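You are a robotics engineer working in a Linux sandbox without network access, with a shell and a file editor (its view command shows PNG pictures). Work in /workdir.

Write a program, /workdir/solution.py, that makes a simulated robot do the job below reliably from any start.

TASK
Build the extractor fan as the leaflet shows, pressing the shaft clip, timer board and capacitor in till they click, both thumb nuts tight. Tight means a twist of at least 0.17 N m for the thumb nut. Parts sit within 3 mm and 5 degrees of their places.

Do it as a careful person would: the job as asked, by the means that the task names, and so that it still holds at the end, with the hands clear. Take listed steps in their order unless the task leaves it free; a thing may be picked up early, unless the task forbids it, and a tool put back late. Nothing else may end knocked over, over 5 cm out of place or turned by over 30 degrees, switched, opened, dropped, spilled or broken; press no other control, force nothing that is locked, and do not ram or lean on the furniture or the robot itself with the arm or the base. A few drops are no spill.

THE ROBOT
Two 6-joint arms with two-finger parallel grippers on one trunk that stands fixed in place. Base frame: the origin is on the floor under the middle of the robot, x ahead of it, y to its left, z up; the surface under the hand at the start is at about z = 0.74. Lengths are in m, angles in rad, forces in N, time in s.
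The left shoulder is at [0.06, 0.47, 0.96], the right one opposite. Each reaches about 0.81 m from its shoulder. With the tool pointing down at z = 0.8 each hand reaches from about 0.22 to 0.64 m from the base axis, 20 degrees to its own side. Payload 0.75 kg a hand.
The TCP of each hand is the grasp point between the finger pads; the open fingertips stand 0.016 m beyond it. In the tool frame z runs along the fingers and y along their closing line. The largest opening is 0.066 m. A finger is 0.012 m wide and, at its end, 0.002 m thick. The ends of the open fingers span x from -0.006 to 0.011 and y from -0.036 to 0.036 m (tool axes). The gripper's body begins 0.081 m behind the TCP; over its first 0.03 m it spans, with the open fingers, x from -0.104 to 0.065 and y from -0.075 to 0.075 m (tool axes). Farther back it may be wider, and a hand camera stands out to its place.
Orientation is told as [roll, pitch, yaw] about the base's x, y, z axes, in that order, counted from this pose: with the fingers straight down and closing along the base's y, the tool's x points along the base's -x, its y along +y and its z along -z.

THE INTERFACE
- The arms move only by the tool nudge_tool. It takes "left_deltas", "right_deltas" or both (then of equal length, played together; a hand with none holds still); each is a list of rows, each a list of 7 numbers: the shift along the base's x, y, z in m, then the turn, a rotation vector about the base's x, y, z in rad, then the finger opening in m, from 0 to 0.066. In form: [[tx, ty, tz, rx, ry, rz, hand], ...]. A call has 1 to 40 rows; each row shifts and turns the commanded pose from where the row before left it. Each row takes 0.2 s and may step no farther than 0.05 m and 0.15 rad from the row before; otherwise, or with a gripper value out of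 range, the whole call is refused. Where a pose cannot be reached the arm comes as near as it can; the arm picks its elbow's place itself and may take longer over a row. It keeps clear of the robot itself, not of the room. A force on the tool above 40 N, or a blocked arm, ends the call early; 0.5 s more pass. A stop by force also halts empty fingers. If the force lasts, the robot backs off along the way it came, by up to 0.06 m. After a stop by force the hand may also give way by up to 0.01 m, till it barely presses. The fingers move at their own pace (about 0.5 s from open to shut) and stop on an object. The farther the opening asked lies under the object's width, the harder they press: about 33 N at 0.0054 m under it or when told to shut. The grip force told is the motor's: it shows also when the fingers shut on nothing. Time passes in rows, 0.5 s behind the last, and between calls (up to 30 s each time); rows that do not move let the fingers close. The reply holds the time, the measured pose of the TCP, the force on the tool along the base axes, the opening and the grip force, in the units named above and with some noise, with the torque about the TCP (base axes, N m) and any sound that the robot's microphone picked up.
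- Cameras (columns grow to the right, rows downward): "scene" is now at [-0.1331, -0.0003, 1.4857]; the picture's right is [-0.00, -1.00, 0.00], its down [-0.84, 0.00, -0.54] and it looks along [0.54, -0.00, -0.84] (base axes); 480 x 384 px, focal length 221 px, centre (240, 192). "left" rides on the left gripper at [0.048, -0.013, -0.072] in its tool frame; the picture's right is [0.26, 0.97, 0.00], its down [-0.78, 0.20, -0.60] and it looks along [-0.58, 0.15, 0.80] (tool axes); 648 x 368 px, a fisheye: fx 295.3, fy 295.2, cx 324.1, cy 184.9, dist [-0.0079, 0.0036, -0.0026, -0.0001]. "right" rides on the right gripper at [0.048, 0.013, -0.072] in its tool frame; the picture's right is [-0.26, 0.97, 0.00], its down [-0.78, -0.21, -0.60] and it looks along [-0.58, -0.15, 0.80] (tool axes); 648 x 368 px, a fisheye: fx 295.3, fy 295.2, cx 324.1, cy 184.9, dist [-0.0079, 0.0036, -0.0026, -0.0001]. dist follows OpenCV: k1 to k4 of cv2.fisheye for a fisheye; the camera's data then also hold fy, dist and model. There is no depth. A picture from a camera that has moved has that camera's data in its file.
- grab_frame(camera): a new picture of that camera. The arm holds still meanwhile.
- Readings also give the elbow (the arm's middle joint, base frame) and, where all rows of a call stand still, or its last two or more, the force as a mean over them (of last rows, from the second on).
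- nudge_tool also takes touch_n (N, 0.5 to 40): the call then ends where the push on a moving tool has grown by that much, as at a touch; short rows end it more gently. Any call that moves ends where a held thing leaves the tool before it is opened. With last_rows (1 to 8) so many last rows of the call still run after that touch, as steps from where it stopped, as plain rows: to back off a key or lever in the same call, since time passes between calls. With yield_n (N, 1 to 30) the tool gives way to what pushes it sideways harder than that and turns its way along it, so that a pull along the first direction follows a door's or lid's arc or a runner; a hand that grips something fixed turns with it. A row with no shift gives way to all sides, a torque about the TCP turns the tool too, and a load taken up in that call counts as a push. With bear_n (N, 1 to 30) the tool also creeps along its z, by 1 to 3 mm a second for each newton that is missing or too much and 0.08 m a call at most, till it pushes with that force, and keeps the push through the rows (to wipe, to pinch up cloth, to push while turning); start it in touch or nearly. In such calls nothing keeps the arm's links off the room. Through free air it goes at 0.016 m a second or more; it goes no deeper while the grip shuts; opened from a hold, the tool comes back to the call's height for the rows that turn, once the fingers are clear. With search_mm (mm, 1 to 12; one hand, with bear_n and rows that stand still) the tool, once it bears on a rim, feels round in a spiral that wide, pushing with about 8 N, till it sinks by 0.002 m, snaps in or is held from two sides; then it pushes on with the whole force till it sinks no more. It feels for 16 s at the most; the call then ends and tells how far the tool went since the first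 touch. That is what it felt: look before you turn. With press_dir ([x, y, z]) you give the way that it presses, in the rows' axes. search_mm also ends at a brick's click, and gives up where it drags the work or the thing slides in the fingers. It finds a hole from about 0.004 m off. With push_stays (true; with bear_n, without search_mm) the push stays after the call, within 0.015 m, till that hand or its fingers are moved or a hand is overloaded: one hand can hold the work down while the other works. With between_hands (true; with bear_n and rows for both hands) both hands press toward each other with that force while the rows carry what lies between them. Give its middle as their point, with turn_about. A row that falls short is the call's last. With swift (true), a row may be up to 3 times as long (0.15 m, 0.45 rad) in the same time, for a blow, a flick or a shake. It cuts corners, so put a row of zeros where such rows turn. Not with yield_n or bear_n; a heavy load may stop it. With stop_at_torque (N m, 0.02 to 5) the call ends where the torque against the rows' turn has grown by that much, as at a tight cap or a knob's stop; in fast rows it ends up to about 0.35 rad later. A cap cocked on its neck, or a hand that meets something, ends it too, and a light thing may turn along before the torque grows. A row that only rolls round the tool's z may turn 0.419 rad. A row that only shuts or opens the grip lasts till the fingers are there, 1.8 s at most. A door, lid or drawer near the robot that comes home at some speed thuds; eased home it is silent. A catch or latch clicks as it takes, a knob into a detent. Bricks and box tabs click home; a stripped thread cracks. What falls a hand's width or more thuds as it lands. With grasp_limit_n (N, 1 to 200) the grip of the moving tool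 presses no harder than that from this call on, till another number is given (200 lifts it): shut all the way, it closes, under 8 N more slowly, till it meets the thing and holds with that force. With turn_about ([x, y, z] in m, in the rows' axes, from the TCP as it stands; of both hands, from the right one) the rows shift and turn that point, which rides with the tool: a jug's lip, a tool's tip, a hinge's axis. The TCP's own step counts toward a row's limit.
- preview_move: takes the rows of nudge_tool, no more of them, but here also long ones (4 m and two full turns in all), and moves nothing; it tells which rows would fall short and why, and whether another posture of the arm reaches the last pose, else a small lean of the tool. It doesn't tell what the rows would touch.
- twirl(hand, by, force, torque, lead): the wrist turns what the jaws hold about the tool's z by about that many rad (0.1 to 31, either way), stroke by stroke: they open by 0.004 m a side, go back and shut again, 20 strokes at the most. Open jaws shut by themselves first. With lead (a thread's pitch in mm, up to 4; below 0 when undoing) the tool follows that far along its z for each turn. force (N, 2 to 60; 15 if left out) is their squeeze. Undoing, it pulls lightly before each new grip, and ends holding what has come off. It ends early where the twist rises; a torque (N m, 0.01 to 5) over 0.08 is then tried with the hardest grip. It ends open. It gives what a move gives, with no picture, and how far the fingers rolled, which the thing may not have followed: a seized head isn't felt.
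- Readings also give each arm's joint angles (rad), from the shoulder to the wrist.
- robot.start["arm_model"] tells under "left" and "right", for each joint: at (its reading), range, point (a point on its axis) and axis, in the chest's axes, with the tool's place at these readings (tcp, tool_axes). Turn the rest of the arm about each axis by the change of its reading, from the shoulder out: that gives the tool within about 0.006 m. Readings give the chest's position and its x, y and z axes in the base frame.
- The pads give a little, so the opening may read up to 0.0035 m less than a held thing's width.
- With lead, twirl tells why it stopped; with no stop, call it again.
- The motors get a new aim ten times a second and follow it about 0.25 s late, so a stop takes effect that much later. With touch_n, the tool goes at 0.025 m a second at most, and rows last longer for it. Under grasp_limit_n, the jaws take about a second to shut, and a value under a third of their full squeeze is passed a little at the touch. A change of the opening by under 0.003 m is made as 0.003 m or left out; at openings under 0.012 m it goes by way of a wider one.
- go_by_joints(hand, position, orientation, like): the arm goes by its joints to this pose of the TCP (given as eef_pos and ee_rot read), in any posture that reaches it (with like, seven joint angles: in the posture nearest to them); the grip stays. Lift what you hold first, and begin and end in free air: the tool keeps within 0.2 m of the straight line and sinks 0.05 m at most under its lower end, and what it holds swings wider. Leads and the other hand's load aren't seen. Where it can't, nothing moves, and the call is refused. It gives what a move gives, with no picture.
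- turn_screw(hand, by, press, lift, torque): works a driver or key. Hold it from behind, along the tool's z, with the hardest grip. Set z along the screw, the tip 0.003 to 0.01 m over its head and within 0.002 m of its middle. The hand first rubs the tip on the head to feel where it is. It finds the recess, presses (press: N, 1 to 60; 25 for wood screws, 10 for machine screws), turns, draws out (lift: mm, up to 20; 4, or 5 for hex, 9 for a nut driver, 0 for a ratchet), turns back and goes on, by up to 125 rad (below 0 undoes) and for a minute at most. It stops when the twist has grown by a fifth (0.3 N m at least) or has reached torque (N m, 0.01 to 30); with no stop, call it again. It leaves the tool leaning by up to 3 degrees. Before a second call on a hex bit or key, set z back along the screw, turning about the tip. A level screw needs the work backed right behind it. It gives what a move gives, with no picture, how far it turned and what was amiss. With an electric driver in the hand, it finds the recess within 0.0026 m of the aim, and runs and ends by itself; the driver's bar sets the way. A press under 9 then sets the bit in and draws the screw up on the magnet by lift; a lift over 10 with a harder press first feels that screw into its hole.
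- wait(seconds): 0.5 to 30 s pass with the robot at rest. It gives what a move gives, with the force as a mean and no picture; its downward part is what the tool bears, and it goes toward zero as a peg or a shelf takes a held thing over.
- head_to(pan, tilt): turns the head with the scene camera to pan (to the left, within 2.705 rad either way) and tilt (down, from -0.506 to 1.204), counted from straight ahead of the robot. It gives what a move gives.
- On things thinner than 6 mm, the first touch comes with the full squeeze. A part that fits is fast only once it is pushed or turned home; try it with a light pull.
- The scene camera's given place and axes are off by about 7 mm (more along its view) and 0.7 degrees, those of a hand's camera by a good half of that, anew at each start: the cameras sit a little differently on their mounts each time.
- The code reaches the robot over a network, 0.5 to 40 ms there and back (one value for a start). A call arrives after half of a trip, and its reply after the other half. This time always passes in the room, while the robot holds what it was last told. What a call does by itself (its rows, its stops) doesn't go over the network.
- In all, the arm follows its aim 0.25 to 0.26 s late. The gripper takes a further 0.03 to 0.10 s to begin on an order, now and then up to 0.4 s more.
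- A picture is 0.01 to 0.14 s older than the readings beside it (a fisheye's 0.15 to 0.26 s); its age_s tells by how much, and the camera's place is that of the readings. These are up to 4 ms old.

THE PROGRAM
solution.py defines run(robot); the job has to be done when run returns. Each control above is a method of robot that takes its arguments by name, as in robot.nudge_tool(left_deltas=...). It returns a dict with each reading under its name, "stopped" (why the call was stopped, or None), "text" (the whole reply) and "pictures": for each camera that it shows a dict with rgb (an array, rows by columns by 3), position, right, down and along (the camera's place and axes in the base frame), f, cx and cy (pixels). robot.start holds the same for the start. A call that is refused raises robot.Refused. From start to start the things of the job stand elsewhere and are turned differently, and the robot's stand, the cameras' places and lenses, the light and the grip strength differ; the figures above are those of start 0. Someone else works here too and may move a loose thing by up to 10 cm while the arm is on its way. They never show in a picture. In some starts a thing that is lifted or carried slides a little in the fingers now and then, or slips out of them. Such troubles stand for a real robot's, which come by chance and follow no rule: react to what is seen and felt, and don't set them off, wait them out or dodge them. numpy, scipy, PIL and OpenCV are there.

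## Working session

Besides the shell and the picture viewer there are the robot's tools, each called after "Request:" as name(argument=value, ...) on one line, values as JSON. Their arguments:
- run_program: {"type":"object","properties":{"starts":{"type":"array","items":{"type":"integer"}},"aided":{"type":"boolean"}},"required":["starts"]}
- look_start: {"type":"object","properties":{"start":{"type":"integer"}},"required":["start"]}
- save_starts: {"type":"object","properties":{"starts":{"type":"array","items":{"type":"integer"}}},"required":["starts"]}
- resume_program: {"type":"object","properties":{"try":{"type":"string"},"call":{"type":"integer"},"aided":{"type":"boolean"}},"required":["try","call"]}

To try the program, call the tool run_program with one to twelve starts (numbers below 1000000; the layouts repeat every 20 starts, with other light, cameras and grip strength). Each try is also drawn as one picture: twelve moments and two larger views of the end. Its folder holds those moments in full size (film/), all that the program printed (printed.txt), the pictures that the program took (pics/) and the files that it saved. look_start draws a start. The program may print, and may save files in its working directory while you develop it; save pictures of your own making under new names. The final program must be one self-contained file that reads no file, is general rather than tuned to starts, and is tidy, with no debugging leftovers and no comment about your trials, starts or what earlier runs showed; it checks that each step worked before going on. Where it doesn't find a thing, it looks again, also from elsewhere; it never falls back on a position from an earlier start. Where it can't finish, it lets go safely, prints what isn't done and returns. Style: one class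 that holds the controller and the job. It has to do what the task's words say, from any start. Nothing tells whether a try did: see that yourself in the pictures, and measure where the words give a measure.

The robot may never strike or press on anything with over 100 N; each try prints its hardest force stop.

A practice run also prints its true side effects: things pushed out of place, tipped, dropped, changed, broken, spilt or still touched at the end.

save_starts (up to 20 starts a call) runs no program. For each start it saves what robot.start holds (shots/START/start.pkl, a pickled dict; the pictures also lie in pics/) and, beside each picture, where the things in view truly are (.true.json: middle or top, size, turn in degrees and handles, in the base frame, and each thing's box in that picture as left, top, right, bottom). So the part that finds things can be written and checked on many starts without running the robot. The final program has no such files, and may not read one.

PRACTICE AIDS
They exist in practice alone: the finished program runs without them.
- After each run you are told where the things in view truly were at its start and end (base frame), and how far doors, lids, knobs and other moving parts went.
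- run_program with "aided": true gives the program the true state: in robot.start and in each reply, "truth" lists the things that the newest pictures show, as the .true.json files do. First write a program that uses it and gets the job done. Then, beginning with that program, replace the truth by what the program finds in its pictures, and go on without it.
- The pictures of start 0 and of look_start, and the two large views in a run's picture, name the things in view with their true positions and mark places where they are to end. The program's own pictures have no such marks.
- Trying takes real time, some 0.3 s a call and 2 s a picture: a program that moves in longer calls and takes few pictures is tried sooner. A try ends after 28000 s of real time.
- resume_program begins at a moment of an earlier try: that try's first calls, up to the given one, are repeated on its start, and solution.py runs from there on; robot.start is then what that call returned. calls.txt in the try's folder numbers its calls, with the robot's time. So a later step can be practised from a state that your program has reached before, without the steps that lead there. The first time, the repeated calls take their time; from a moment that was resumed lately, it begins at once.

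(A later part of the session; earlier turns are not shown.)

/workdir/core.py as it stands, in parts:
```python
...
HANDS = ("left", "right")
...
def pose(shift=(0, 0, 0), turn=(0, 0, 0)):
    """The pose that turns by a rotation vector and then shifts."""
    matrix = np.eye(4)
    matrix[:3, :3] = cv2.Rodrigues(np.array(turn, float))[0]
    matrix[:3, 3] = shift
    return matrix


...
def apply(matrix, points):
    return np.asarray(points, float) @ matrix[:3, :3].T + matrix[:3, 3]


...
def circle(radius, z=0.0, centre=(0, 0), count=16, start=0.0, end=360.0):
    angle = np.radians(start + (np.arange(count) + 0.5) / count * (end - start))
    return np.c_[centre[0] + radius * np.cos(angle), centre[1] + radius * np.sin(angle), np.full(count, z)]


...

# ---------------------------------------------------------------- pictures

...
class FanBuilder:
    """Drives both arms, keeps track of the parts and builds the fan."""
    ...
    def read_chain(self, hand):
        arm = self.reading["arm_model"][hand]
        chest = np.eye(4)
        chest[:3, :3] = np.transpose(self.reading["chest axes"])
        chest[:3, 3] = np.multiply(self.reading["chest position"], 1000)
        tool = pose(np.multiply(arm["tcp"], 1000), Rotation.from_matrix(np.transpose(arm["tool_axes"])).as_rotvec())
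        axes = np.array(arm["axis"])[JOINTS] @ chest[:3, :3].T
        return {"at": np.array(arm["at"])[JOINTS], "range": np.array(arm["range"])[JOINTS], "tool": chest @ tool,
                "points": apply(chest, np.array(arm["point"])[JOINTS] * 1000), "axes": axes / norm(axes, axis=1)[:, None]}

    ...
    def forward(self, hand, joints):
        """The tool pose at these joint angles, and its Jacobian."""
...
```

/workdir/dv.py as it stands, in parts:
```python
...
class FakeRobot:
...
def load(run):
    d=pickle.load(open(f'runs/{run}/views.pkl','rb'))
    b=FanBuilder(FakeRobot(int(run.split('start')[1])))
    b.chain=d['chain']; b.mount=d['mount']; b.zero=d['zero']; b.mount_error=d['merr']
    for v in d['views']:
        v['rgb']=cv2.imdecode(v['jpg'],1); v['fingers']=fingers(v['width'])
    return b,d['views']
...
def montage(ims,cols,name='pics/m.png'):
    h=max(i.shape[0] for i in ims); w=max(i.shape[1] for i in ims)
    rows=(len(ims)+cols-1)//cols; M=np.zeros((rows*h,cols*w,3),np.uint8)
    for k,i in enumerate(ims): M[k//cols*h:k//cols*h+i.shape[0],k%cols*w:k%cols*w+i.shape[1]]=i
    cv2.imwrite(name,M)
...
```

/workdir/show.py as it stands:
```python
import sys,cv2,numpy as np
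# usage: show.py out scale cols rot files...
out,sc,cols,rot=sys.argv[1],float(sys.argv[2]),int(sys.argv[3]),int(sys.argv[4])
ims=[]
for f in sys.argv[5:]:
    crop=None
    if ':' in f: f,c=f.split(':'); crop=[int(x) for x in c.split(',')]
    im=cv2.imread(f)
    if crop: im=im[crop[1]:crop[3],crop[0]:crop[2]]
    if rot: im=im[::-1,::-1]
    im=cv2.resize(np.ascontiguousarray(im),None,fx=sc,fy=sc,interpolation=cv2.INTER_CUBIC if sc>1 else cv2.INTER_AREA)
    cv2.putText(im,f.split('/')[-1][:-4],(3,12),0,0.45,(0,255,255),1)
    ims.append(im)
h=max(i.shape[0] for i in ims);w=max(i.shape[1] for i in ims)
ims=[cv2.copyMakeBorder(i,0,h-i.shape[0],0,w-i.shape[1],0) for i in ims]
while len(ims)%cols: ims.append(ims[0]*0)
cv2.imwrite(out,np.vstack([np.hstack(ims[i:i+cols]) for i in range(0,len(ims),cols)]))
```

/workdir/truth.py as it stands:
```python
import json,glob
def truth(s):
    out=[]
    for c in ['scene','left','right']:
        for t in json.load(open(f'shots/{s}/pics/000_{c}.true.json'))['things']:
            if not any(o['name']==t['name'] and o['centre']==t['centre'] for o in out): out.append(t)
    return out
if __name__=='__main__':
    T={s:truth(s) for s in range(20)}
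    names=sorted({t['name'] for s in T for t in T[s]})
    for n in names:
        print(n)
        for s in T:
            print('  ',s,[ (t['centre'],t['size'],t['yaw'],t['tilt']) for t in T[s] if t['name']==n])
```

View /workdir/pics/m.png

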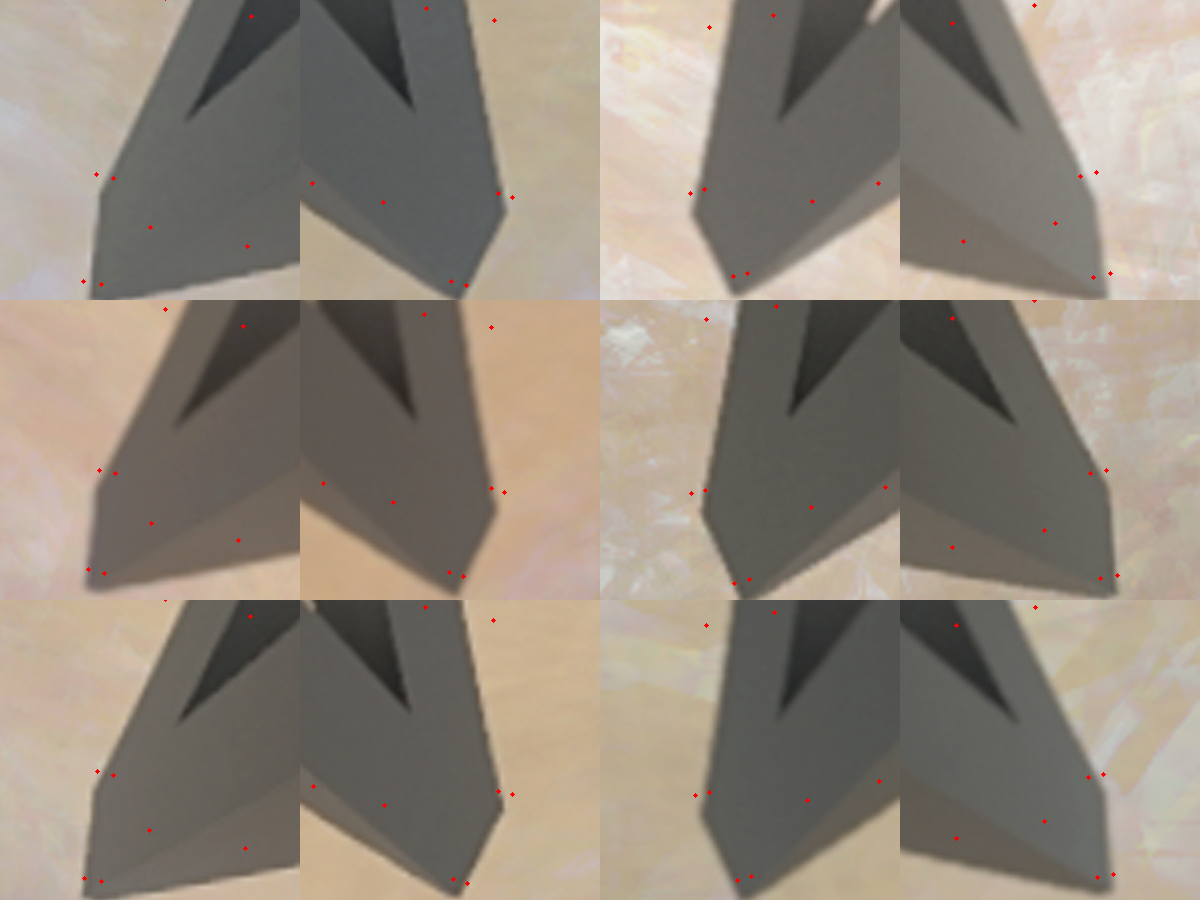

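```bash
cd /workdir
cat > lay.py <<'E'
import numpy as np,cv2,pickle
from truth import truth
S=0.42; ims=[]
col={'fan housing':(120,120,120),'draught flap':(0,160,255),'rubber motor mount':(0,0,0),'fan motor':(90,90,160),'blue impeller':(255,80,0),'grey inlet ring':(150,150,150),'round lint filter':(60,60,60),'grille cover':(200,150,200),'red shaft clip':(0,0,255),'timer board':(0,160,0),'capacitor':(200,200,0),'thumb nut':(160,0,160),'small slotted holder':(40,110,160),'leaflet':(0,0,0)}
def px(x,y): return (int((760-y)*S*0.57),int((900-x)*S*0.57+0))
for s in range(20):
    im=np.full((200,300,3),255,np.uint8)
    for y in(470,-470):
        for r in(585,730): cv2.circle(im,px(60,y),int(r*S*.57),(210,210,210),1)
    for t in truth(s):
        if t['name'] not in col: continue
        c=np.array(t['centre'])*1000; z=np.array(t['size'])*1000; a=np.radians(t['yaw']); R=np.array([[np.cos(a),-np.sin(a)],[np.sin(a),np.cos(a)]])
        if t['name']=='capacitor': z=np.array([54,25,25])
        if z[0]==z[1]: cv2.circle(im,px(*c[:2]),int(z[0]/2*S*.57),col[t['name']],-1)
        else: cv2.polylines(im,[np.array([px(*(c[:2]+R@(np.array(k)*z[:2]/2))) for k in((1,1),(1,-1),(-1,-1),(-1,1))])],True,col[t['name']],1)
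        if t['name']=='fan housing':
            for p,k in(((-49,52),(0,160,255)),((60,-45),(0,160,0)),((-22,-11),(255,80,0)),((75,49),(160,0,160)),((-75,-71),(160,0,160))): cv2.circle(im,px(*(c[:2]+R@p)),2,k,-1)
    cv2.putText(im,str(s),(3,15),0,.5,(0,0,0)); cv2.rectangle(im,(0,0),(299,199),(0,0,0)); ims.append(im)
cv2.imwrite('pics/m.png',np.vstack([np.hstack(ims[i:i+4]) for i in range(0,20,4)]))
E
python3 lay.py; python3 show.py pics/m1.png 1.2 2 0 shots/12/pics/000_scene.png shots/3/pics/000_scene.png
```

```text
(no output)
```

View /workdir/pics/m.png

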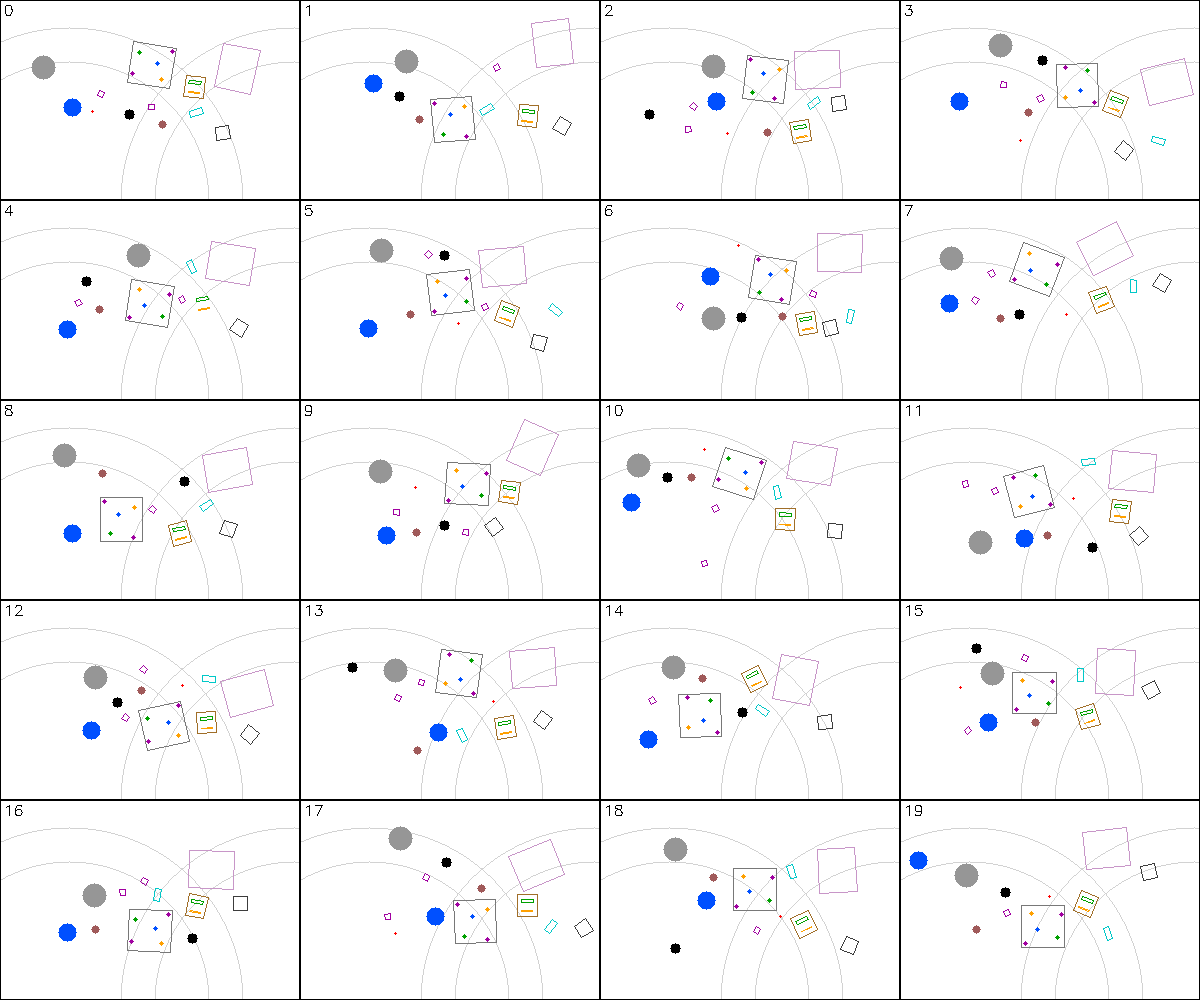

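View /workdir/pics/m1.png

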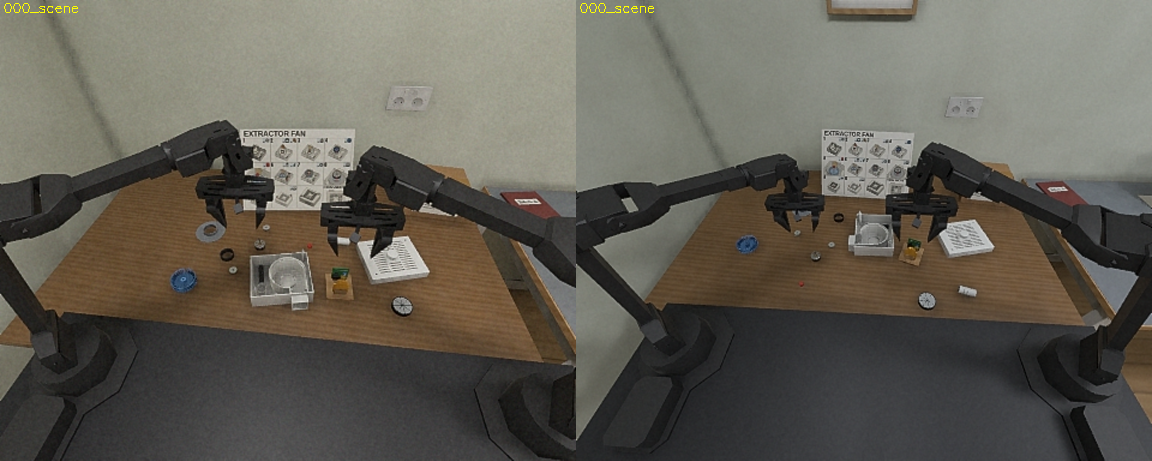

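```bash
cd /workdir && cat > t18.py <<'E'
from dv import *
ims=[]
for s in range(20):
    b=FanBuilder(FakeRobot(s))
    if s in(0,6):
      for h in HANDS:
        c=b.chain[h]; ch=dict(c); T,J=b.forward(h,np.zeros(6))
        moved=np.eye(4); P=[]
        for i,a in enumerate(-c['at']):
            p=apply(moved,c['points'][i]); ax=moved[:3,:3]@c['axes'][i]; st=pose(turn=ax*a); st[:3,3]=p-st[:3,:3]@p; moved=st@moved; P.append(np.r_[p,ax])
        print(s,h,np.array(P).round(1).tolist(),T.round(2)[:3].tolist())
    p=b.reading['pictures']['scene']; R=np.array([p[k] for k in('right','down','along')]); c=np.array(p['position'])*1000
    X,Y=np.meshgrid(np.arange(950,50,-5.),np.arange(900,-900,-6.),indexing='ij'); Q=(np.dstack([X,Y,0*X+740])-c)@R.T
    u=(Q[...,:2]/Q[...,2:]*p['f']+(p['cx'],p['cy'])).astype(np.float32); im=cv2.remap(p['rgb'][...,::-1].copy(),u,None,cv2.INTER_LINEAR)
    im[150,::4]=(0,0,255); im[(950-300)//5,::8]=(0,255,0); cv2.putText(im,str(s),(3,15),0,.5,(0,255,255)); ims.append(im)
montage(ims,4)
E
python3 t18.py
```

```text
0 left [[60.1, 469.9, 911.9, 0.0, 0.0, -1.0], [60.1, 469.9, 960.0, -0.0, 1.0, 0.0], [119.6, 469.9, 1260.0, -0.0, 1.0, 0.0], [119.6, 469.9, 1460.0, 0.0, 0.0, -1.0], [119.7, 469.8, 1560.0, -0.0, 1.0, 0.0], [119.6, 469.9, 1664.8, 0.0, 0.0, -1.0]] [[1.0, 0.0, -0.0, 119.52], [-0.0, 1.0, -0.0, 469.94], [0.0, 0.0, 1.0, 1759.79]]
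0 right [[60.1, -470.1, 912.0, 0.0, 0.0, 1.0], [60.1, -470.1, 960.0, 0.0, 1.0, 0.0], [119.6, -470.1, 1260.0, 0.0, 1.0, -0.0], [119.6, -470.1, 1460.0, 0.0, 0.0, 1.0], [119.6, -470.0, 1560.0, -0.0, 1.0, 0.0], [119.6, -470.1, 1664.7, 0.0, 0.0, 1.0]] [[1.0, -0.0, -0.0, 119.56], [0.0, 1.0, -0.0, -470.07], [0.0, 0.0, 1.0, 1759.78]]
6 left [[59.8, 470.1, 911.9, 0.0, 0.0, -1.0], [59.8, 470.1, 960.0, -0.0, 1.0, 0.0], [119.3, 470.1, 1260.0, -0.0, 1.0, 0.0], [119.5, 470.1, 1460.1, -0.0, 0.0, -1.0], [119.4, 470.1, 1560.1, -0.0, 1.0, 0.0], [119.5, 470.1, 1664.8, -0.0, 0.0, -1.0]] [[1.0, 0.0, -0.0, 119.41], [-0.0, 1.0, -0.0, 470.15], [0.0, 0.0, 1.0, 1759.81]]
6 right [[59.8, -469.9, 912.0, 0.0, 0.0, 1.0], [59.8, -469.9, 960.0, -0.0, 1.0, 0.0], [119.3, -469.9, 1260.0, -0.0, 1.0, -0.0], [119.2, -469.9, 1460.0, -0.0, -0.0, 1.0], [119.3, -469.9, 1560.1, -0.0, 1.0, -0.0], [119.3, -469.8, 1664.8, -0.0, 0.0, 1.0]] [[1.0, -0.0, -0.0, 119.12], [0.0, 1.0, -0.0, -469.89], [0.0, 0.0, 1.0, 1759.85]]
```

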